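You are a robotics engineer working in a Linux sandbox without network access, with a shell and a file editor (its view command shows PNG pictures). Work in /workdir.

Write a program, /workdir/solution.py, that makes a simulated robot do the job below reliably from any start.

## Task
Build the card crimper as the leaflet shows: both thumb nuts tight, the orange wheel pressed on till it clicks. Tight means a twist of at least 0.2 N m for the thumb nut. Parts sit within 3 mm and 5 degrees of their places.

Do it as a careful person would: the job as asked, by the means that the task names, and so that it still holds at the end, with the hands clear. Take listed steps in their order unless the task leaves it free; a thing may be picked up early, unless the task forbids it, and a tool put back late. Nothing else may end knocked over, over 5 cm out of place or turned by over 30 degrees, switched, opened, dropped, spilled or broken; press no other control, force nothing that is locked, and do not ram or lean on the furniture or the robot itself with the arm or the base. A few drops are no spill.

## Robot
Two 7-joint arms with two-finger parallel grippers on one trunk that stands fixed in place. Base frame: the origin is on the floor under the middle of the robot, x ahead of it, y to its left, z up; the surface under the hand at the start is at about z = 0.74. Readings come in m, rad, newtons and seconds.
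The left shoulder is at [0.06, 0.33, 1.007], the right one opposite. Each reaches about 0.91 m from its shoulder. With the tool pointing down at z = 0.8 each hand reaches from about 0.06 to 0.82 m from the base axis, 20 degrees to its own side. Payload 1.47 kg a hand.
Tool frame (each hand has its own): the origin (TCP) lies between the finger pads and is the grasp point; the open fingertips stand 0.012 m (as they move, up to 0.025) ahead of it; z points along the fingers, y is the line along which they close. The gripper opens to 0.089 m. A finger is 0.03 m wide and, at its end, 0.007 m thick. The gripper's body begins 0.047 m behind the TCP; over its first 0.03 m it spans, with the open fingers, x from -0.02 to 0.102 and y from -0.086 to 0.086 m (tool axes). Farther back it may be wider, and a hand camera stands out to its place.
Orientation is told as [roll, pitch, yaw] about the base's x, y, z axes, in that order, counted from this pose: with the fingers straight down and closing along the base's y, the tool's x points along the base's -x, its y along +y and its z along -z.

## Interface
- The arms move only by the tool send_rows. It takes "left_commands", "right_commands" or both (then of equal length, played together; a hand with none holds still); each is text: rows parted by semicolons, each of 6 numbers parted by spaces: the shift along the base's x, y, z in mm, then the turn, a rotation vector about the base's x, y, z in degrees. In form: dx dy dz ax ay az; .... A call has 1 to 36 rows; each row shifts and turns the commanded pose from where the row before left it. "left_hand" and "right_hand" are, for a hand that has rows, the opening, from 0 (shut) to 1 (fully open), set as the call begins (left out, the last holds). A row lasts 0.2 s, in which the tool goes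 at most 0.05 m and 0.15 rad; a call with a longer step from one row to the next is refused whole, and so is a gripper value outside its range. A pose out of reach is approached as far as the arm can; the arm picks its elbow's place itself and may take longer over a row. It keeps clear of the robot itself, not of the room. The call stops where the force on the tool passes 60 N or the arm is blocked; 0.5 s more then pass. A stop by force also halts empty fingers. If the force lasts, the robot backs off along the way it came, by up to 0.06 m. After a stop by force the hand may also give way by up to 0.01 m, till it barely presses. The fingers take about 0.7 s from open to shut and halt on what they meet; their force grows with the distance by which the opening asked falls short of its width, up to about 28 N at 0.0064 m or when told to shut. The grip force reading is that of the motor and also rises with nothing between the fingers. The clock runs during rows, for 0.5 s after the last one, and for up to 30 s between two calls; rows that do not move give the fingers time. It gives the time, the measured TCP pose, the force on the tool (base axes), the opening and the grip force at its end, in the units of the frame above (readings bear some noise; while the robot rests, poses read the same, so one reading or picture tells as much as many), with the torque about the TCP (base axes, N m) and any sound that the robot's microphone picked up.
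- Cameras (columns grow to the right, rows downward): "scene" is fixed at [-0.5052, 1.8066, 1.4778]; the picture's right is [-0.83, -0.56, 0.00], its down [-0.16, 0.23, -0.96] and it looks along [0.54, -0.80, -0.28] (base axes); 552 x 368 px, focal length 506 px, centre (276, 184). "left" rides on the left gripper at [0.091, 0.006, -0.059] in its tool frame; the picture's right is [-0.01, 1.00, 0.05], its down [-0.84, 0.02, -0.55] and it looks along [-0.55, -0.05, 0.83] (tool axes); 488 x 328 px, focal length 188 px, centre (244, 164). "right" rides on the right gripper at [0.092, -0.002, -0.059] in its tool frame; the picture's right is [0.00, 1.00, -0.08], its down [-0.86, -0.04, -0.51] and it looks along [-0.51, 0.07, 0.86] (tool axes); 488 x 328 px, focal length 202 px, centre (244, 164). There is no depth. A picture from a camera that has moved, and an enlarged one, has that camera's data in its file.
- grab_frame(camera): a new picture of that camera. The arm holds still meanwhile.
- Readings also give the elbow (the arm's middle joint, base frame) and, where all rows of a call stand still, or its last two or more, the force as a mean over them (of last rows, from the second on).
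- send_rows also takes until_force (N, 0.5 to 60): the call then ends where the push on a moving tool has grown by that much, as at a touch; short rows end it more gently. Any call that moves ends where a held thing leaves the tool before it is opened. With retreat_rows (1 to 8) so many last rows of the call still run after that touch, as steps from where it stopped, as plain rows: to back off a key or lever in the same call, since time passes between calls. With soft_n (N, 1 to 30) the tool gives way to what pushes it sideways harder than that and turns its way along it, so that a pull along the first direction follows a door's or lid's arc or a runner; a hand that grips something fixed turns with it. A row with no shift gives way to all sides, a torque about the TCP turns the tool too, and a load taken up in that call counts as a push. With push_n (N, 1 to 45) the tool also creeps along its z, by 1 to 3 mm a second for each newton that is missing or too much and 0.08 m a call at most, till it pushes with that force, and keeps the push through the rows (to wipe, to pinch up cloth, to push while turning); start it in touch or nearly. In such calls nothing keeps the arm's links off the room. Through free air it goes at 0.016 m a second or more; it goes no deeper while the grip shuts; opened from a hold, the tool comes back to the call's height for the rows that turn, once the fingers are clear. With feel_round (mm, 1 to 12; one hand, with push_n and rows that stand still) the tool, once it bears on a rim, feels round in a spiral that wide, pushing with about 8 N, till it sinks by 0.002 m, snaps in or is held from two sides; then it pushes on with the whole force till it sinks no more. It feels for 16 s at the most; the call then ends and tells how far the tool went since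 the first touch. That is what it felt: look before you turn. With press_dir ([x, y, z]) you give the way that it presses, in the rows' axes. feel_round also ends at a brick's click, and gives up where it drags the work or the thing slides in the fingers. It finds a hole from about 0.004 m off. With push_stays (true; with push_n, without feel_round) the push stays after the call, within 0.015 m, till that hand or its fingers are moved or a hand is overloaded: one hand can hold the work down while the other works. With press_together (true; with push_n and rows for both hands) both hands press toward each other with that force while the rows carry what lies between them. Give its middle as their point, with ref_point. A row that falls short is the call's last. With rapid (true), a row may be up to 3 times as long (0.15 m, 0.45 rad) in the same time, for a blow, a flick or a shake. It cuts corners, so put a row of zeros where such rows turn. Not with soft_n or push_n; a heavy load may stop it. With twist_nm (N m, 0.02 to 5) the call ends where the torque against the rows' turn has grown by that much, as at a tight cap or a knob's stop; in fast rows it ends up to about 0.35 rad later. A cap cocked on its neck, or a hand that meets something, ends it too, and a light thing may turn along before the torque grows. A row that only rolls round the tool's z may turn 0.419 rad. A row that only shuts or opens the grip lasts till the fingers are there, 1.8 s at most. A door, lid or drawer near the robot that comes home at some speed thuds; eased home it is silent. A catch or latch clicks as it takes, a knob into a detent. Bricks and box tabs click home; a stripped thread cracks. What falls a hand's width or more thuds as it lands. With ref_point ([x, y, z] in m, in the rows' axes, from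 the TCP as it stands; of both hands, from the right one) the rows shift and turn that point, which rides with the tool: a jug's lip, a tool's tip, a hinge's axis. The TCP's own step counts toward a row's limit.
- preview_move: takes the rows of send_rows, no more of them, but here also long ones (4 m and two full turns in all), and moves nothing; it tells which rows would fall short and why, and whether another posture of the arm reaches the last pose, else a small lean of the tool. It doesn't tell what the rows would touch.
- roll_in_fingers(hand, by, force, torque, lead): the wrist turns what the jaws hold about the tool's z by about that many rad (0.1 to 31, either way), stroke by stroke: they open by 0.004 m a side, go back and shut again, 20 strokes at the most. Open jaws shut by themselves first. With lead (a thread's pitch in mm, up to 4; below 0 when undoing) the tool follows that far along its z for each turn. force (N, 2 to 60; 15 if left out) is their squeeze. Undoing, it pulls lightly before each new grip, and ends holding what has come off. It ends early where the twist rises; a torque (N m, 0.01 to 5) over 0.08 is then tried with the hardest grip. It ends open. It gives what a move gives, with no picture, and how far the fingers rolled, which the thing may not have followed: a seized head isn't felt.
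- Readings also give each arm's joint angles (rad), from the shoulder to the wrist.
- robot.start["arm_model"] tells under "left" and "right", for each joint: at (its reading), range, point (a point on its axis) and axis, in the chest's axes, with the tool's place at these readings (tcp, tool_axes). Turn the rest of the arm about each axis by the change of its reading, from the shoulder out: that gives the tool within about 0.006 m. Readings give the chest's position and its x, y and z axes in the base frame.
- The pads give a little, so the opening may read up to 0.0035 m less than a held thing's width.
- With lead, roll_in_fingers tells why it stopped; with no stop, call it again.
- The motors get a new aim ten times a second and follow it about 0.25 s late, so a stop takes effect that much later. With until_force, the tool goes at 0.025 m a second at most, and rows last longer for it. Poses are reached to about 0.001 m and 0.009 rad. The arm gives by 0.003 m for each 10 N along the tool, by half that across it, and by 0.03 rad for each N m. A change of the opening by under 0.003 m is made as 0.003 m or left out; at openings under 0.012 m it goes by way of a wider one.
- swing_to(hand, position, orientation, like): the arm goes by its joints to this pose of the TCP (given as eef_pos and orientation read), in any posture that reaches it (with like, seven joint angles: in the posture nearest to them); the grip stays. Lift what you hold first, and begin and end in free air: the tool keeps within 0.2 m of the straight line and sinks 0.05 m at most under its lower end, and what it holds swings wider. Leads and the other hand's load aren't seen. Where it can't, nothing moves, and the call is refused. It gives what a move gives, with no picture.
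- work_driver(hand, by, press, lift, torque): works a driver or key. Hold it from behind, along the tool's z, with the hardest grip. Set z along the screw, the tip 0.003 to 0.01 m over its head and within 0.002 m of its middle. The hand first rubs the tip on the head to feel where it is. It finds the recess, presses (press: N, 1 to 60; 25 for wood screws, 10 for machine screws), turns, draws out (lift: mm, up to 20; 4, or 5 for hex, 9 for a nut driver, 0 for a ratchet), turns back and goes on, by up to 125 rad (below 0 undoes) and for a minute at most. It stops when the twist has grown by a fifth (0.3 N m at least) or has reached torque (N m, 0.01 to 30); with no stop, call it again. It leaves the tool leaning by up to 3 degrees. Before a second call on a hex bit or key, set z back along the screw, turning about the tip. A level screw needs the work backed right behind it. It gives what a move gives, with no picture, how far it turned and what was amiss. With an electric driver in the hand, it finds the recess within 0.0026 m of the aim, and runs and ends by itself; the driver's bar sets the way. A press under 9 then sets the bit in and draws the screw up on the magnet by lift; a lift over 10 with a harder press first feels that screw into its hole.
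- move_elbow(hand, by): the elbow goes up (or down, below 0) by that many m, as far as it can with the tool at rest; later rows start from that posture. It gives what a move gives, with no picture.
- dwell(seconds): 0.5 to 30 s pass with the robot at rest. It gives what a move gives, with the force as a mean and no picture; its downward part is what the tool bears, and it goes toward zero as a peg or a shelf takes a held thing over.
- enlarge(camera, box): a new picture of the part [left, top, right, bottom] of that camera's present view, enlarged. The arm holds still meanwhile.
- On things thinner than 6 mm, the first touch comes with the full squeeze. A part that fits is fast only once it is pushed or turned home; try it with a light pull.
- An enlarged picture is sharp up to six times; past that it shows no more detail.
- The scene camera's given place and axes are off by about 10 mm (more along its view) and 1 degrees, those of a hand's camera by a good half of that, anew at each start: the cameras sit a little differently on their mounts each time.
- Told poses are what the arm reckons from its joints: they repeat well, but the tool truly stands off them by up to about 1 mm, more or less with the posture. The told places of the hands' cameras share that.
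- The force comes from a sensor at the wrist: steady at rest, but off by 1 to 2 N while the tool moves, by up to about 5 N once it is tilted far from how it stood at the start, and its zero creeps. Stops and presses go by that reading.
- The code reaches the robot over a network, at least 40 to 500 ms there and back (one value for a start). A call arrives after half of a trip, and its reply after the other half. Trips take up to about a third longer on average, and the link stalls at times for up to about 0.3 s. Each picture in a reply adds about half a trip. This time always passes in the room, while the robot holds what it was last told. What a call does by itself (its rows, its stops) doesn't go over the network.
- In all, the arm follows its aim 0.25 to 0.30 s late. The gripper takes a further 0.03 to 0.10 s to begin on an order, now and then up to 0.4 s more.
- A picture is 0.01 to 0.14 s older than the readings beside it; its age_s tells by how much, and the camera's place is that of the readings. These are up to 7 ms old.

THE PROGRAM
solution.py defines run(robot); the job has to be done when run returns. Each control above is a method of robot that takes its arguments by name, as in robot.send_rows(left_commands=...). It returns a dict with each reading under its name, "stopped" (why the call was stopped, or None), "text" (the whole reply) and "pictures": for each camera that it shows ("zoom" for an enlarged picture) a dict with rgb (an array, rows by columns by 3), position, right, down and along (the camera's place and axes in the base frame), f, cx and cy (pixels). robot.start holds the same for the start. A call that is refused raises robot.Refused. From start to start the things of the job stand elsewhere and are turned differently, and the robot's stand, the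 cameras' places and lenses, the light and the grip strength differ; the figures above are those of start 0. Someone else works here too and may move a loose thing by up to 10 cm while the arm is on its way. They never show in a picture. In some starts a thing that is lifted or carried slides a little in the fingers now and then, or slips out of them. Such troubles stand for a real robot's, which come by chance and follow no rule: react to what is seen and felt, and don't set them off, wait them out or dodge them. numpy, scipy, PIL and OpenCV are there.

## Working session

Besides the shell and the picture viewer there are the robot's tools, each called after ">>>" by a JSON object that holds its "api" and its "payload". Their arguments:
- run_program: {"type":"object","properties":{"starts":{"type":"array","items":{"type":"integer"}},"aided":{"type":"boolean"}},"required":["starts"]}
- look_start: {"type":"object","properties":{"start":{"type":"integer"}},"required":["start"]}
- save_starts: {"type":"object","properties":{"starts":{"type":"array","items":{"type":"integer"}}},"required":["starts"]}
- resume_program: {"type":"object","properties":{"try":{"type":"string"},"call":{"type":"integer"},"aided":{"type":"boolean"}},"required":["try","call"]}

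Start 0 reads:
t: 0.0
left_eef_pos: [0.4863, 0.4403, 1.005]
left_orientation: [0.0, 0.0, -0.002]
left_contact_force: [0.0, 0.0, 0.0]
left_moment: [0.0, 0.0, 0.0]
left_finger_gap: 0.0887
left_grip_force: 0.0
left_joint angles: [-1.201, -0.195, 0.881, 2.061, 0.161, 1.211, 2.756]
left_elbow: [0.089, 0.293, 1.3012]
right_eef_pos: [0.4951, -0.0304, 1.0454]
right_orientation: [0.001, 0.0, 0.0]
right_contact_force: [0.0, 0.0, 0.0]
right_moment: [0.0, 0.0, 0.0]
right_finger_gap: 0.0887
right_grip_force: 0.1
right_joint angles: [0.311, 0.178, 0.326, 1.609, -0.058, 1.365, -2.498]
right_elbow: [0.1509, -0.2831, 1.287]
chest position: [-0.0, 0.0001, 1.007]
chest axes: [[1.0, -0.0005, 0.0], [0.0005, 1.0, 0.0], [0.0, 0.0, 1.0]]
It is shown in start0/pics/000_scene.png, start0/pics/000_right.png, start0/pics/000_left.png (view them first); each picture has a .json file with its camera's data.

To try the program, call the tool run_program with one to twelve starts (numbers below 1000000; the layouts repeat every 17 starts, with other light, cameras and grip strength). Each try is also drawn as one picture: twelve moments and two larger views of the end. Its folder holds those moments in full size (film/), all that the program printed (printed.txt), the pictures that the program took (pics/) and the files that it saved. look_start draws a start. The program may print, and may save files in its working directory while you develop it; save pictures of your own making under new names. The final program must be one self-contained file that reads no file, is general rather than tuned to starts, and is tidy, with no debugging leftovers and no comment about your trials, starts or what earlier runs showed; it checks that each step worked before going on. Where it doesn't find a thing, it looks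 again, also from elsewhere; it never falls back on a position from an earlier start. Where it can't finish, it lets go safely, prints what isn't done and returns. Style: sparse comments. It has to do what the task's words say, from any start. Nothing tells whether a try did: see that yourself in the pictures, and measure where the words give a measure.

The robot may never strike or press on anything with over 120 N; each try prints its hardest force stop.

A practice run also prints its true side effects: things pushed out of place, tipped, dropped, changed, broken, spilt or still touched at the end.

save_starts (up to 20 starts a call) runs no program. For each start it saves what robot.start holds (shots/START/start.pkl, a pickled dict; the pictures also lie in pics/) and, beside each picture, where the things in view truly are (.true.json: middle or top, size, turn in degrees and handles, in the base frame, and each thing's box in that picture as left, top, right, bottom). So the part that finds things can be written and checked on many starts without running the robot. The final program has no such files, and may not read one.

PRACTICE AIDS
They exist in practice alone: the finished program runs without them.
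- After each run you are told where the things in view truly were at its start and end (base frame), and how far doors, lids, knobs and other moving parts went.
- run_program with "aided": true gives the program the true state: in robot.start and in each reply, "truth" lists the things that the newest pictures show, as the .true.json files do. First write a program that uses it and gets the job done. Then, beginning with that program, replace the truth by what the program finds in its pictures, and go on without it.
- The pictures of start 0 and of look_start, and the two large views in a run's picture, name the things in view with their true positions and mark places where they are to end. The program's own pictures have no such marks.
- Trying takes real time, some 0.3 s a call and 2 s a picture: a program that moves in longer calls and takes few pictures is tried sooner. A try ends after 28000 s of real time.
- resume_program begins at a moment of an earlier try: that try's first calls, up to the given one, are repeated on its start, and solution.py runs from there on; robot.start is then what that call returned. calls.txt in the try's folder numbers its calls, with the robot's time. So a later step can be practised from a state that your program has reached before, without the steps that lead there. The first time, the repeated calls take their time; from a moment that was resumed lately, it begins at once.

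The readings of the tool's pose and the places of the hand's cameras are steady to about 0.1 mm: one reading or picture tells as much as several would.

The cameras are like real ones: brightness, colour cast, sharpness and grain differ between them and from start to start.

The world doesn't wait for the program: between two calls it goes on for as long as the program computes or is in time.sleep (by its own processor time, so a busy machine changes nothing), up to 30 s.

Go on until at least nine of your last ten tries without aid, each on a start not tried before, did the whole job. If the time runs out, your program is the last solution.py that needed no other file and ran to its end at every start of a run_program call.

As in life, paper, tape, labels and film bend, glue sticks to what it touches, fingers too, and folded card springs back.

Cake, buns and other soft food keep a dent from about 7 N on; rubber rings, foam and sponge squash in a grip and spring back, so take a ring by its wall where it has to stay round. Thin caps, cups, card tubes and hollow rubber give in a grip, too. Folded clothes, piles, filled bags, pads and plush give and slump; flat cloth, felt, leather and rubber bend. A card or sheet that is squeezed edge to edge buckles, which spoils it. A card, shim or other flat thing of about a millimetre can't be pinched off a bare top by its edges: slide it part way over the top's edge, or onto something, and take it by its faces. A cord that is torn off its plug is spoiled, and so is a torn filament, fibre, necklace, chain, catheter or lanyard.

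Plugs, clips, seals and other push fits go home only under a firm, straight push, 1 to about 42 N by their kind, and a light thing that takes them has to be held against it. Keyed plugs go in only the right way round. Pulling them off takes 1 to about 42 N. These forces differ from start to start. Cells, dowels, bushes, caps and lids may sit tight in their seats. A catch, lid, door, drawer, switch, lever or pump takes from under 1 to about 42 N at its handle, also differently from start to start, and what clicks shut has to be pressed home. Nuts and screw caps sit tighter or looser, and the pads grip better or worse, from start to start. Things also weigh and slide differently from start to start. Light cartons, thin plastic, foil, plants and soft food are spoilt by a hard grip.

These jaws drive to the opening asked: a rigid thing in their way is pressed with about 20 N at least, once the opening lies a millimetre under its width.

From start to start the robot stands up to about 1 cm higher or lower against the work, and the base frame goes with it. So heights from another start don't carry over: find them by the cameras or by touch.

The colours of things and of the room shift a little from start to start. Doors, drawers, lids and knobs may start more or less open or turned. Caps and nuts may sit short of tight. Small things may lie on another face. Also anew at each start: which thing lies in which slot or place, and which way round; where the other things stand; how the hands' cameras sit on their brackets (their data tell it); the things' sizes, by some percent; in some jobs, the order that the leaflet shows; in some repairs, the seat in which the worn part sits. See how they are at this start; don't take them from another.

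```bash
cd /workdir; ls -laR . | head -50; cat start0/pics/*.json; nproc; free -g
```

```text
.:
total 16
drwxr-xr-x  4 agent agent 4096 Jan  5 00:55 .
drwxr-xr-x 22 root  root  4096 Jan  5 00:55 ..
drwxr-xr-x  2 agent agent 4096 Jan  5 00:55 pics
drwxr-xr-x  3 agent agent 4096 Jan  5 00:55 start0

./pics:
total 8
drwxr-xr-x 2 agent agent 4096 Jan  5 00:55 .
drwxr-xr-x 4 agent agent 4096 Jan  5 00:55 ..

./start0:
total 12
drwxr-xr-x 3 agent agent 4096 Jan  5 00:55 .
drwxr-xr-x 4 agent agent 4096 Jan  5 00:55 ..
drwxr-xr-x 2 agent agent 4096 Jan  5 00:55 pics

./start0/pics:
total 764
drwxr-xr-x 2 agent agent   4096 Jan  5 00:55 .
drwxr-xr-x 3 agent agent   4096 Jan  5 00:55 ..
-rw-r--r-- 1 agent agent    198 Jan  1  1970 000_left.json
-rw-r--r-- 1 agent agent 216764 Jan  1  1970 000_left.png
-rw-r--r-- 1 agent agent    198 Jan  1  1970 000_right.json
-rw-r--r-- 1 agent agent 250403 Jan  1  1970 000_right.png
-rw-r--r-- 1 agent agent    198 Jan  1  1970 000_scene.json
-rw-r--r-- 1 agent agent 287924 Jan  1  1970 000_scene.png
{"position": [0.3952, 0.4467, 1.0637], "right": [0.0119, 0.9987, -0.0484], "down": [0.8356, 0.0167, 0.5492], "along": [0.5493, -0.047, -0.8344], "f": 188.1, "cx": 244.0, "cy": 164.0, "age_s": 0.037}{"position": [0.4032, -0.033, 1.1041], "right": [0.0033, 0.9968, 0.0798], "down": [0.8594, -0.0436, 0.5095], "along": [0.5114, 0.0669, -0.8568], "f": 202.4, "cx": 244.0, "cy": 164.0, "age_s": 0.014}{"position": [-0.5052, 1.8066, 1.4778], "right": [-0.8292, -0.559, 0.0], "down": [-0.1584, 0.2349, -0.959], "along": [0.5361, -0.7952, -0.2833], "f": 505.5, "cx": 276.0, "cy": 184.0, "age_s": 0.034}2
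               total        used        free      shared  buff/cache   available
Mem:               3           0           3           0           0           3
Swap:              0           0           0
```

View /workdir/start0/pics/000_scene.png

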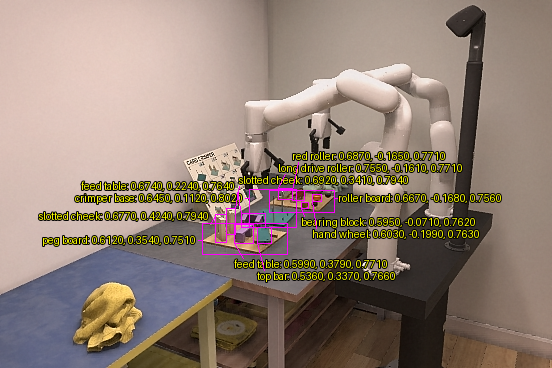

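View /workdir/start0/pics/000_right.png

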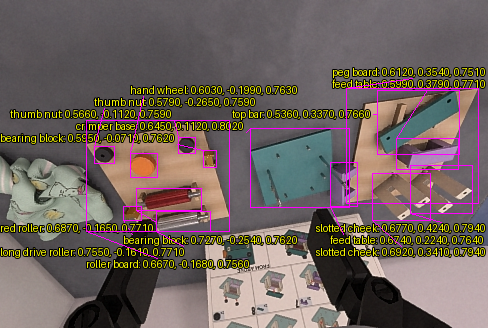

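View /workdir/start0/pics/000_left.png

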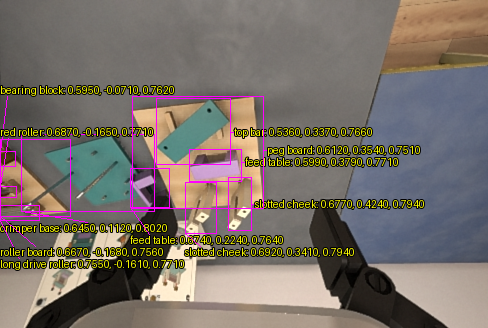

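>>> {"api": "save_starts", "payload": {"starts": [0,1,2,3,4,5,6,7,8,9,10,11,12,13,14,15,16]}}

```text
shots/0: start.pkl, pics/000_scene.true.json, pics/000_right.true.json, pics/000_left.true.json
shots/1: start.pkl, pics/000_scene.true.json, pics/000_right.true.json, pics/000_left.true.json
shots/2: start.pkl, pics/000_scene.true.json, pics/000_right.true.json, pics/000_left.true.json
shots/3: start.pkl, pics/000_scene.true.json, pics/000_right.true.json, pics/000_left.true.json
shots/4: start.pkl, pics/000_scene.true.json, pics/000_right.true.json, pics/000_left.true.json
shots/5: start.pkl, pics/000_scene.true.json, pics/000_right.true.json, pics/000_left.true.json
shots/6: start.pkl, pics/000_scene.true.json, pics/000_right.true.json, pics/000_left.true.json
shots/7: start.pkl, pics/000_scene.true.json, pics/000_right.true.json, pics/000_left.true.json
shots/8: start.pkl, pics/000_scene.true.json, pics/000_right.true.json, pics/000_left.true.json
shots/9: start.pkl, pics/000_scene.true.json, pics/000_right.true.json, pics/000_left.true.json
shots/10: start.pkl, pics/000_scene.true.json, pics/000_right.true.json, pics/000_left.true.json
shots/11: start.pkl, pics/000_scene.true.json, pics/000_right.true.json, pics/000_left.true.json
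shots/12: start.pkl, pics/000_scene.true.json, pics/000_right.true.json, pics/000_left.true.json
shots/13: start.pkl, pics/000_scene.true.json, pics/000_right.true.json, pics/000_left.true.json
shots/14: start.pkl, pics/000_scene.true.json, pics/000_right.true.json, pics/000_left.true.json
shots/15: start.pkl, pics/000_scene.true.json, pics/000_right.true.json, pics/000_left.true.json
shots/16: start.pkl, pics/000_scene.true.json, pics/000_right.true.json, pics/000_left.true.json
```

>>> {"api": "look_start", "payload": {"start": 1}}

```text
t: 0.0
left_eef_pos: [0.4419, 0.2997, 0.9905]
left_orientation: [0.0, 0.0, 0.0]
left_contact_force: [0.0, 0.0, 0.0]
left_moment: [0.0, 0.0, 0.0]
left_finger_gap: 0.0888
left_grip_force: 0.1
left_joint angles: [1.438, -0.794, -1.054, 2.236, -0.679, 1.415, -2.47]
left_elbow: [0.0798, 0.525, 1.231]
right_eef_pos: [0.4391, -0.1462, 1.0527]
right_orientation: [0.0, 0.0, 0.0]
right_contact_force: [0.0, 0.0, 0.0]
right_moment: [0.0, 0.0, 0.0]
right_finger_gap: 0.0888
right_grip_force: 0.0
right_joint angles: [1.127, -0.244, -0.6, 2.004, -0.141, 1.344, -2.567]
right_elbow: [0.0738, -0.3691, 1.3021]
chest position: [0.0001, -0.0, 1.007]
chest axes: [[1.0, 0.0, 0.0], [0.0, 1.0, 0.0], [0.0, 0.0, 1.0]]
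pictures: runs/002_start1/pics/000_scene.png, runs/002_start1/pics/000_right.png, runs/002_start1/pics/000_left.png
```

```bash
cd /workdir; ls shots/0/pics; for f in shots/0/pics/*.true.json; do echo $f; python3 -c "
import json,sys
d=json.load(open('$f'))
print(type(d))
for t in (d if isinstance(d,list) else d.items()): print(t)
"; done; python3 -c "
import pickle
d=pickle.load(open('shots/0/start.pkl','rb'))
for k,v in d.items():
    if k=='pictures':
        for c,p in v.items(): print(c,{a:(b if a!='rgb' else b.shape) for a,b in p.items()})
    else: print(k,':',v)
"; python3 -V; pip list 2>/dev/null
```

```text
000_left.json
000_left.png
000_left.true.json
000_right.json
000_right.png
000_right.true.json
000_scene.json
000_scene.png
000_scene.true.json
shots/0/pics/000_left.true.json
<class 'dict'>
('time_s', 0.0)
('things', [{'name': 'crimper base', 'centre': [0.645, 0.112, 0.802], 'size': [0.168, 0.157, 0.124], 'yaw': 105.0, 'tilt': 0, 'foot_top_z': [0.74, 0.864], 'box': [21, 134, 154, 211]}, {'name': 'slotted cheek', 'centre': [0.677, 0.424, 0.794], 'size': [0.017, 0.067, 0.088], 'yaw': -118.0, 'tilt': 0, 'foot_top_z': [0.75, 0.838], 'box': [228, 177, 251, 230]}, {'name': 'bearing block', 'centre': [0.727, -0.254, 0.762], 'size': [0.024, 0.021, 0.025], 'yaw': 95.0, 'tilt': 0, 'foot_top_z': [0.75, 0.774]}, {'name': 'feed table', 'centre': [0.674, 0.224, 0.764], 'size': [0.092, 0.034, 0.042], 'yaw': -165.0, 'tilt': 67, 'foot_top_z': [0.74, 0.788], 'box': [130, 168, 169, 207]}, {'name': 'slotted cheek', 'centre': [0.692, 0.341, 0.794], 'size': [0.017, 0.067, 0.088], 'yaw': 52.0, 'tilt': 0, 'foot_top_z': [0.75, 0.838], 'box': [185, 182, 216, 233]}, {'name': 'bearing block', 'centre': [0.595, -0.071, 0.762], 'size': [0.024, 0.021, 0.025], 'yaw': 3.0, 'tilt': 0, 'foot_top_z':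 [0.75, 0.774], 'box': [0, 151, 15, 166]}, {'name': 'feed table', 'centre': [0.599, 0.379, 0.771], 'size': [0.092, 0.034, 0.042], 'yaw': 100.0, 'tilt': 0, 'foot_top_z': [0.75, 0.792], 'box': [189, 149, 241, 181]}, {'name': 'long drive roller', 'centre': [0.755, -0.161, 0.771], 'size': [0.027, 0.027, 0.155], 'yaw': 10.0, 'tilt': 90, 'foot_top_z': [0.755, 0.786], 'box': [0, 205, 39, 220]}, {'name': 'red roller', 'centre': [0.687, -0.165, 0.771], 'size': [0.027, 0.027, 0.138], 'yaw': -170.0, 'tilt': 90, 'foot_top_z': [0.755, 0.786], 'box': [0, 186, 16, 197]}, {'name': 'top bar', 'centre': [0.536, 0.337, 0.766], 'size': [0.143, 0.048, 0.008], 'yaw': 128.0, 'tilt': 0, 'foot_top_z': [0.762, 0.771], 'box': [156, 98, 230, 164]}, {'name': 'thumb nut', 'centre': [0.566, -0.112, 0.759], 'size': [0.029, 0.029, 0.018], 'yaw': 96.0, 'tilt': 0, 'foot_top_z': [0.75, 0.767]}, {'name': 'thumb nut', 'centre': [0.579, -0.265, 0.759], 'size': [0.029, 0.029, 0.018], 'yaw': 4.0, 'tilt': 0, 'foot_top_z': [0.75, 0.767]}, {'name': 'hand wheel', 'centre': [0.603, -0.199, 0.763], 'size': [0.044, 0.044, 0.026], 'yaw': 60.0, 'tilt': 0, 'foot_top_z': [0.75, 0.776]}, {'name': 'peg board', 'centre': [0.612, 0.354, 0.751], 'size': [0.22, 0.252, 0.022], 'yaw': -84.0, 'tilt': 0, 'foot_top_z': [0.74, 0.762], 'box': [132, 96, 263, 208]}, {'name': 'roller board', 'centre': [0.667, -0.168, 0.756], 'size': [0.22, 0.252, 0.032], 'yaw': -80.0, 'tilt': 0, 'foot_top_z': [0.74, 0.773], 'box': [0, 139, 70, 216]}])
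shots/0/pics/000_right.true.json
<class 'dict'>
('time_s', 0.0)
('things', [{'name': 'crimper base', 'centre': [0.645, 0.112, 0.802], 'size': [0.168, 0.157, 0.124], 'yaw': 105.0, 'tilt': 0, 'foot_top_z': [0.74, 0.864], 'box': [250, 128, 349, 207]}, {'name': 'slotted cheek', 'centre': [0.677, 0.424, 0.794], 'size': [0.017, 0.067, 0.088], 'yaw': -118.0, 'tilt': 0, 'foot_top_z': [0.75, 0.838], 'box': [410, 165, 472, 213]}, {'name': 'bearing block', 'centre': [0.727, -0.254, 0.762], 'size': [0.024, 0.021, 0.025], 'yaw': 95.0, 'tilt': 0, 'foot_top_z': [0.75, 0.774], 'box': [123, 206, 141, 220]}, {'name': 'feed table', 'centre': [0.674, 0.224, 0.764], 'size': [0.092, 0.034, 0.042], 'yaw': -165.0, 'tilt': 67, 'foot_top_z': [0.74, 0.788], 'box': [330, 162, 357, 206]}, {'name': 'slotted cheek', 'centre': [0.692, 0.341, 0.794], 'size': [0.017, 0.067, 0.088], 'yaw': 52.0, 'tilt': 0, 'foot_top_z': [0.75, 0.838], 'box': [372, 173, 430, 220]}, {'name': 'bearing block', 'centre': [0.595, -0.071, 0.762], 'size': [0.024, 0.021, 0.025], 'yaw': 3.0, 'tilt': 0, 'foot_top_z': [0.75, 0.774], 'box': [203, 150, 216, 167]}, {'name': 'feed table', 'centre': [0.599, 0.379, 0.771], 'size': [0.092, 0.034, 0.042], 'yaw': 100.0, 'tilt': 0, 'foot_top_z': [0.75, 0.792], 'box': [396, 138, 458, 169]}, {'name': 'long drive roller', 'centre': [0.755, -0.161, 0.771], 'size': [0.027, 0.027, 0.155], 'yaw': 10.0, 'tilt': 90, 'foot_top_z': [0.755, 0.786], 'box': [156, 211, 210, 231]}, {'name': 'red roller', 'centre': [0.687, -0.165, 0.771], 'size': [0.027, 0.027, 0.138], 'yaw': -170.0, 'tilt': 90, 'foot_top_z': [0.755, 0.786], 'box': [136, 188, 201, 210]}, {'name': 'top bar', 'centre': [0.536, 0.337, 0.766], 'size': [0.143, 0.048, 0.008], 'yaw': 128.0, 'tilt': 0, 'foot_top_z': [0.762, 0.771], 'box': [377, 90, 459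, 154]}, {'name': 'thumb nut', 'centre': [0.566, -0.112, 0.759], 'size': [0.029, 0.029, 0.018], 'yaw': 96.0, 'tilt': 0, 'foot_top_z': [0.75, 0.767], 'box': [178, 137, 195, 153]}, {'name': 'thumb nut', 'centre': [0.579, -0.265, 0.759], 'size': [0.029, 0.029, 0.018], 'yaw': 4.0, 'tilt': 0, 'foot_top_z': [0.75, 0.767], 'box': [94, 146, 114, 163]}, {'name': 'hand wheel', 'centre': [0.603, -0.199, 0.763], 'size': [0.044, 0.044, 0.026], 'yaw': 60.0, 'tilt': 0, 'foot_top_z': [0.75, 0.776], 'box': [130, 153, 157, 177]}, {'name': 'peg board', 'centre': [0.612, 0.354, 0.751], 'size': [0.22, 0.252, 0.022], 'yaw': -84.0, 'tilt': 0, 'foot_top_z': [0.74, 0.762], 'box': [346, 88, 478, 203]}, {'name': 'roller board', 'centre': [0.667, -0.168, 0.756], 'size': [0.22, 0.252, 0.032], 'yaw': -80.0, 'tilt': 0, 'foot_top_z': [0.74, 0.773], 'box': [86, 120, 229, 231]}])
shots/0/pics/000_scene.true.json
<class 'dict'>
('time_s', 0.0)
('things', [{'name': 'crimper base', 'centre': [0.645, 0.112, 0.802], 'size': [0.168, 0.157, 0.124], 'yaw': 105.0, 'tilt': 0, 'foot_top_z': [0.74, 0.864], 'box': [249, 189, 296, 227]}, {'name': 'slotted cheek', 'centre': [0.677, 0.424, 0.794], 'size': [0.017, 0.067, 0.088], 'yaw': -118.0, 'tilt': 0, 'foot_top_z': [0.75, 0.838], 'box': [215, 214, 226, 242]}, {'name': 'bearing block', 'centre': [0.727, -0.254, 0.762], 'size': [0.024, 0.021, 0.025], 'yaw': 95.0, 'tilt': 0, 'foot_top_z': [0.75, 0.774]}, {'name': 'feed table', 'centre': [0.674, 0.224, 0.764], 'size': [0.092, 0.034, 0.042], 'yaw': -165.0, 'tilt': 67, 'foot_top_z': [0.74, 0.788], 'box': [241, 213, 265, 227]}, {'name': 'slotted cheek', 'centre': [0.692, 0.341, 0.794], 'size': [0.017, 0.067, 0.088], 'yaw': 52.0, 'tilt': 0, 'foot_top_z': [0.75, 0.838], 'box': [226, 208, 235, 234]}, {'name': 'bearing block', 'centre':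 [0.595, -0.071, 0.762], 'size': [0.024, 0.021, 0.025], 'yaw': 3.0, 'tilt': 0, 'foot_top_z': [0.75, 0.774], 'box': [301, 202, 308, 208]}, {'name': 'feed table', 'centre': [0.599, 0.379, 0.771], 'size': [0.092, 0.034, 0.042], 'yaw': 100.0, 'tilt': 0, 'foot_top_z': [0.75, 0.792], 'box': [234, 224, 253, 243]}, {'name': 'long drive roller', 'centre': [0.755, -0.161, 0.771], 'size': [0.027, 0.027, 0.155], 'yaw': 10.0, 'tilt': 90, 'foot_top_z': [0.755, 0.786], 'box': [278, 188, 292, 199]}, {'name': 'red roller', 'centre': [0.687, -0.165, 0.771], 'size': [0.027, 0.027, 0.138], 'yaw': -170.0, 'tilt': 90, 'foot_top_z': [0.755, 0.786], 'box': [292, 190, 304, 200]}, {'name': 'top bar', 'centre': [0.536, 0.337, 0.766], 'size': [0.143, 0.048, 0.008], 'yaw': 128.0, 'tilt': 0, 'foot_top_z': [0.762, 0.771], 'box': [257, 227, 271, 243]}, {'name': 'thumb nut', 'centre': [0.566, -0.112, 0.759], 'size': [0.029, 0.029, 0.018], 'yaw': 96.0, 'tilt': 0, 'foot_top_z': [0.75, 0.767]}, {'name': 'thumb nut', 'centre': [0.579, -0.265, 0.759], 'size': [0.029, 0.029, 0.018], 'yaw': 4.0, 'tilt': 0, 'foot_top_z': [0.75, 0.767]}, {'name': 'hand wheel', 'centre': [0.603, -0.199, 0.763], 'size': [0.044, 0.044, 0.026], 'yaw': 60.0, 'tilt': 0, 'foot_top_z': [0.75, 0.776], 'box': [312, 194, 321, 201]}, {'name': 'peg board', 'centre': [0.612, 0.354, 0.751], 'size': [0.22, 0.252, 0.022], 'yaw': -84.0, 'tilt': 0, 'foot_top_z': [0.74, 0.762], 'box': [202, 223, 287, 254]}, {'name': 'roller board', 'centre': [0.667, -0.168, 0.756], 'size': [0.22, 0.252, 0.032], 'yaw': -80.0, 'tilt': 0, 'foot_top_z': [0.74, 0.773], 'box': [269, 190, 334, 212]}])
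stopped : None
text : t: 0.0
left_eef_pos: [0.4863, 0.4403, 1.005]
left_orientation: [0.0, 0.0, -0.002]
left_contact_force: [0.0, 0.0, 0.0]
left_moment: [0.0, 0.0, 0.0]
left_finger_gap: 0.0887
left_grip_force: 0.0
left_joint angles: [-1.201, -0.195, 0.881, 2.061, 0.161, 1.211, 2.756]
left_elbow: [0.089, 0.293, 1.3012]
right_eef_pos: [0.4951, -0.0304, 1.0454]
right_orientation: [0.001, 0.0, 0.0]
right_contact_force: [0.0, 0.0, 0.0]
right_moment: [0.0, 0.0, 0.0]
right_finger_gap: 0.0887
right_grip_force: 0.1
right_joint angles: [0.311, 0.178, 0.326, 1.609, -0.058, 1.365, -2.498]
right_elbow: [0.1509, -0.2831, 1.287]
chest position: [-0.0, 0.0001, 1.007]
chest axes: [[1.0, -0.0005, 0.0], [0.0005, 1.0, 0.0], [0.0, 0.0, 1.0]]
t : 0.0
left_eef_pos : [0.4863, 0.4403, 1.005]
left_orientation : [0.0, 0.0, -0.002]
left_contact_force : [0.0, 0.0, 0.0]
left_moment : [0.0, 0.0, 0.0]
left_finger_gap : 0.0887
left_grip_force : 0.0
left_joint angles : [-1.201, -0.195, 0.881, 2.061, 0.161, 1.211, 2.756]
left_elbow : [0.089, 0.293, 1.3012]
right_eef_pos : [0.4951, -0.0304, 1.0454]
right_orientation : [0.001, 0.0, 0.0]
right_contact_force : [0.0, 0.0, 0.0]
right_moment : [0.0, 0.0, 0.0]
right_finger_gap : 0.0887
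right_grip_force : 0.1
right_joint angles : [0.311, 0.178, 0.326, 1.609, -0.058, 1.365, -2.498]
right_elbow : [0.1509, -0.2831, 1.287]
chest position : [-0.0, 0.0001, 1.007]
chest axes : [[1.0, -0.0005, 0.0], [0.0005, 1.0, 0.0], [0.0, 0.0, 1.0]]
scene {'position': array([-0.5052,  1.8066,  1.4778]), 'right': array([-0.8292, -0.559 ,  0.    ]), 'down': array([-0.1584,  0.2349, -0.959 ]), 'along': array([ 0.5361, -0.7952, -0.2833]), 'f': 505.5, 'cx': 276.0, 'cy': 184.0, 'age_s': 0.034, 'rgb': (368, 552, 3)}
right {'position': array([ 0.4032, -0.033 ,  1.1041]), 'right': array([0.0033, 0.9968, 0.0798]), 'down': array([ 0.8594, -0.0436,  0.5095]), 'along': array([ 0.5114,  0.0669, -0.8568]), 'f': 202.4, 'cx': 244.0, 'cy': 164.0, 'age_s': 0.014, 'rgb': (328, 488, 3)}
left {'position': array([0.3952, 0.4467, 1.0637]), 'right': array([ 0.0119,  0.9987, -0.0484]), 'down': array([0.8356, 0.0167, 0.5492]), 'along': array([ 0.5493, -0.047 , -0.8344]), 'f': 188.1, 'cx': 244.0, 'cy': 164.0, 'age_s': 0.037, 'rgb': (328, 488, 3)}
arm_model : {'left': {'at': [-1.20061, -0.1953, 0.88157, 2.06036, 0.16057, 1.21108, 2.75535], 'range': [[-3.05433, 3.05433], [-2.02458, 2.05949], [-3.05433, 3.05433], [-0.05236, 3.15905], [-3.05433, 3.05433], [-1.65806, 3.10669], [-3.05433, 3.05433]], 'point': [[0.06, 0.33, 0.0], [0.06, 0.33, 0.0], [0.0394, 0.277, 0.2874], [0.089, 0.2928, 0.2939], [0.4157, 0.4121, 0.2448], [0.4157, 0.4121, 0.2448], [0.4861, 0.4406, 0.1478]], 'axis': [[0.0, 0.0, -1.0], [-0.9323, 0.3618, 0.0], [0.0702, 0.181, -0.981], [-0.319, 0.9358, 0.1498], [-0.8671, -0.352, 0.3524], [-0.376, 0.9266, 0.0002], [0.0005, -0.0001, 1.0]], 'slides': [False, False, False, False, False, False, False], 'tcp': [0.486, 0.4406, -0.002], 'tool_axes': [[-1.0, 0.0007, 0.0005], [0.0007, 1.0, 0.0001], [-0.0005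, 0.0001, -1.0]]}, 'right': {'at': [0.31137, 0.17802, 0.32603, 1.6085, -0.05794, 1.3645, -2.49704], 'range': [[-3.05433, 3.05433], [-2.02458, 2.05949], [-3.05433, 3.05433], [-0.05236, 3.15905], [-3.05433, 3.05433], [-1.65806, 3.10669], [-3.05433, 3.05433]], 'point': [[0.06, -0.33, 0.0], [0.06, -0.33, 0.0], [0.1094, -0.3141, 0.2884], [0.1508, -0.2831, 0.2796], [0.4342, -0.0758, 0.2852], [0.4342, -0.0758, 0.2852], [0.495, -0.0301, 0.1882]], 'axis': [[0.0, 0.0, 1.0], [-0.3063, 0.9519, 0.0], [0.1686, 0.0542, 0.9842], [-0.5902, 0.8052, 0.0567], [0.7825, 0.588, -0.2048], [-0.6007, 0.7995, 0.0001], [0.0, 0.0, -1.0]], 'slides': [False, False, False, False, False, False, False], 'tcp': [0.495, -0.0301, 0.0384], 'tool_axes': [[-1.0, 0.0002, 0.0], [0.0002, 1.0, 0.0], [0.0, 0.0, -1.0]]}}
Python 3.13.15
```

View /workdir/runs/002_start1/pics/000_right.png

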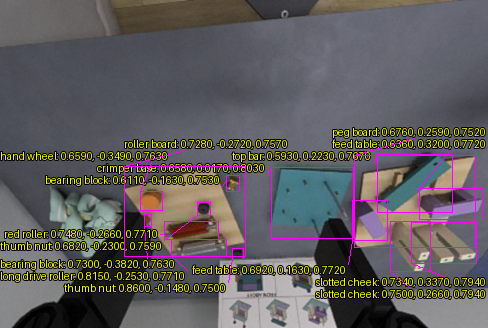

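```bash
cd /workdir; cat > tab.py <<'E'
import json,pickle
for s in range(17):
    d=pickle.load(open(f'shots/{s}/start.pkl','rb'))
    print('==',s,d['left_eef_pos'],d['right_eef_pos'],d['pictures']['scene']['position'], [round(d['pictures'][c]['f']) for c in ('left','right')])
    T=json.load(open(f'shots/{s}/pics/000_right.true.json'))['things']
    for t in sorted(T,key=lambda t:t['name']):
        print('  ',t['name'][:12].ljust(12),t['centre'],t['size'],t['yaw'],t['tilt'],t['foot_top_z'])
E
python3 tab.py | head -100
```

```text
== 0 [0.4863, 0.4403, 1.005] [0.4951, -0.0304, 1.0454] [-0.5052  1.8066  1.4778] [188, 202]
   bearing bloc [0.727, -0.254, 0.762] [0.024, 0.021, 0.025] 95.0 0 [0.75, 0.774]
   bearing bloc [0.595, -0.071, 0.762] [0.024, 0.021, 0.025] 3.0 0 [0.75, 0.774]
   crimper base [0.645, 0.112, 0.802] [0.168, 0.157, 0.124] 105.0 0 [0.74, 0.864]
   feed table   [0.674, 0.224, 0.764] [0.092, 0.034, 0.042] -165.0 67 [0.74, 0.788]
   feed table   [0.599, 0.379, 0.771] [0.092, 0.034, 0.042] 100.0 0 [0.75, 0.792]
   hand wheel   [0.603, -0.199, 0.763] [0.044, 0.044, 0.026] 60.0 0 [0.75, 0.776]
   long drive r [0.755, -0.161, 0.771] [0.027, 0.027, 0.155] 10.0 90 [0.755, 0.786]
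   peg board    [0.612, 0.354, 0.751] [0.22, 0.252, 0.022] -84.0 0 [0.74, 0.762]
   red roller   [0.687, -0.165, 0.771] [0.027, 0.027, 0.138] -170.0 90 [0.755, 0.786]
   roller board [0.667, -0.168, 0.756] [0.22, 0.252, 0.032] -80.0 0 [0.74, 0.773]
   slotted chee [0.677, 0.424, 0.794] [0.017, 0.067, 0.088] -118.0 0 [0.75, 0.838]
   slotted chee [0.692, 0.341, 0.794] [0.017, 0.067, 0.088] 52.0 0 [0.75, 0.838]
   thumb nut    [0.566, -0.112, 0.759] [0.029, 0.029, 0.018] 96.0 0 [0.75, 0.767]
   thumb nut    [0.579, -0.265, 0.759] [0.029, 0.029, 0.018] 4.0 0 [0.75, 0.767]
   top bar      [0.536, 0.337, 0.766] [0.143, 0.048, 0.008] 128.0 0 [0.762, 0.771]
== 1 [0.4419, 0.2997, 0.9905] [0.4391, -0.1462, 1.0527] [0.377  0.4305 1.6085] [213, 196]
   bearing bloc [0.611, -0.163, 0.753] [0.024, 0.021, 0.025] 158.0 0 [0.741, 0.766]
   bearing bloc [0.73, -0.382, 0.763] [0.024, 0.021, 0.025] 128.0 0 [0.75, 0.775]
   crimper base [0.658, 0.017, 0.803] [0.168, 0.158, 0.124] -1.0 0 [0.741, 0.865]
   feed table   [0.692, 0.163, 0.772] [0.092, 0.034, 0.043] 39.0 0 [0.75, 0.793]
   feed table   [0.636, 0.32, 0.772] [0.092, 0.034, 0.043] 107.0 0 [0.75, 0.793]
   hand wheel   [0.659, -0.349, 0.763] [0.044, 0.044, 0.026] 63.0 0 [0.75, 0.777]
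   long drive r [0.815, -0.253, 0.771] [0.027, 0.027, 0.155] 18.0 90 [0.756, 0.787]
   peg board    [0.676, 0.259, 0.752] [0.221, 0.252, 0.022] -77.0 0 [0.741, 0.763]
   red roller   [0.748, -0.266, 0.771] [0.027, 0.027, 0.139] -162.0 90 [0.756, 0.787]
   roller board [0.728, -0.272, 0.757] [0.221, 0.252, 0.033] -72.0 0 [0.741, 0.773]
   slotted chee [0.734, 0.337, 0.794] [0.017, 0.067, 0.088] 19.0 0 [0.75, 0.839]
   slotted chee [0.75, 0.266, 0.794] [0.017, 0.067, 0.088] 103.0 0 [0.75, 0.839]
   thumb nut    [0.86, -0.148, 0.75] [0.029, 0.029, 0.018] -23.0 0 [0.741, 0.759]
   thumb nut    [0.682, -0.23, 0.759] [0.029, 0.029, 0.018] 151.0 0 [0.75, 0.768]
   top bar      [0.593, 0.223, 0.767] [0.143, 0.048, 0.008] 151.0 0 [0.763, 0.771]
== 2 [0.4239, 0.1853, 1.0399] [0.434, -0.161, 1.0313] [ 0.3598 -0.1746  1.7644] [177, 219]
   bearing bloc [0.518, -0.318, 0.764] [0.024, 0.021, 0.025] 71.0 0 [0.751, 0.776]
   bearing bloc [0.57, -0.22, 0.764] [0.024, 0.021, 0.025] 114.0 0 [0.751, 0.776]
   crimper base [0.563, -0.048, 0.805] [0.171, 0.16, 0.126] -48.0 0 [0.742, 0.868]
   feed table   [0.63, 0.135, 0.773] [0.094, 0.034, 0.043] 137.0 0 [0.751, 0.795]
   feed table   [0.578, 0.235, 0.773] [0.094, 0.034, 0.043] 83.0 0 [0.751, 0.795]
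   hand wheel   [0.558, -0.421, 0.765] [0.045, 0.045, 0.027] -71.0 0 [0.751, 0.778]
   long drive r [0.68, -0.306, 0.773] [0.028, 0.028, 0.158] 14.0 90 [0.757, 0.788]
   peg board    [0.609, 0.205, 0.753] [0.225, 0.257, 0.022] -103.0 0 [0.742, 0.764]
   red roller   [0.61, -0.315, 0.773] [0.028, 0.028, 0.141] -166.0 90 [0.757, 0.788]
   roller board [0.59, -0.32, 0.758] [0.225, 0.257, 0.033] -76.0 0 [0.742, 0.775]
   slotted chee [0.694, 0.263, 0.796] [0.017, 0.068, 0.09] 148.0 0 [0.751, 0.841]
   slotted chee [0.68, 0.177, 0.796] [0.017, 0.068, 0.09] 77.0 0 [0.751, 0.841]
   thumb nut    [0.656, -0.187, 0.76] [0.03, 0.03, 0.018] -91.0 0 [0.751, 0.769]
   thumb nut    [0.496, -0.269, 0.76] [0.03, 0.03, 0.018] -57.0 0 [0.751, 0.769]
   top bar      [0.511, 0.225, 0.768] [0.145, 0.049, 0.009] 80.0 0 [0.764, 0.773]
== 3 [0.4366, 0.1539, 0.9925] [0.347, -0.609, 1.0368] [ 0.1309 -0.6027  1.6432] [215, 209]
   bearing bloc [0.511, -0.303, 0.759] [0.023, 0.02, 0.024] -159.0 0 [0.747, 0.771]
   bearing bloc [0.736, -0.437, 0.75] [0.023, 0.02, 0.024] 102.0 0 [0.738, 0.762]
   crimper base [0.599, -0.08, 0.798] [0.162, 0.152, 0.12] -21.0 0 [0.738, 0.858]
   feed table   [0.689, 0.07, 0.764] [0.089, 0.032, 0.041] 99.0 9 [0.737, 0.791]
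   feed table   [0.587, 0.209, 0.767] [0.089, 0.032, 0.041] -88.0 0 [0.747, 0.788]Traceback (most recent call last):
  File "/workdir/tab.py", line 7, in <module>
    print('  ',t['name'][:12].ljust(12),t['centre'],t['size'],t['yaw'],t['tilt'],t['foot_top_z'])
                                                    ~^^^^^^^^
KeyError: 'size'
```

```bash
cd /workdir; cat > mont.py <<'E'
import sys
from PIL import Image
def mont(files,out,cols,scale=1):
    ims=[Image.open(f).convert('RGB') for f in files]
    w=max(i.width for i in ims);h=max(i.height for i in ims)
    w=int(w*scale);h=int(h*scale)
    rows=(len(ims)+cols-1)//cols
    M=Image.new('RGB',(w*cols,h*rows))
    for k,i in enumerate(ims):
        M.paste(i.resize((int(i.width*scale),int(i.height*scale)),Image.LANCZOS),((k%cols)*w,(k//cols)*h))
    M.save(out)
if __name__=='__main__':
    mont(sys.argv[4:],sys.argv[1],int(sys.argv[2]),float(sys.argv[3]))
E
python3 mont.py /tmp/m.png 4 0.85 $(for s in 1 2 3 4 5 6 7 8 9 10 11 12 13 14 15 16; do echo shots/$s/pics/000_scene.png; done)
```

```text
(no output)
```

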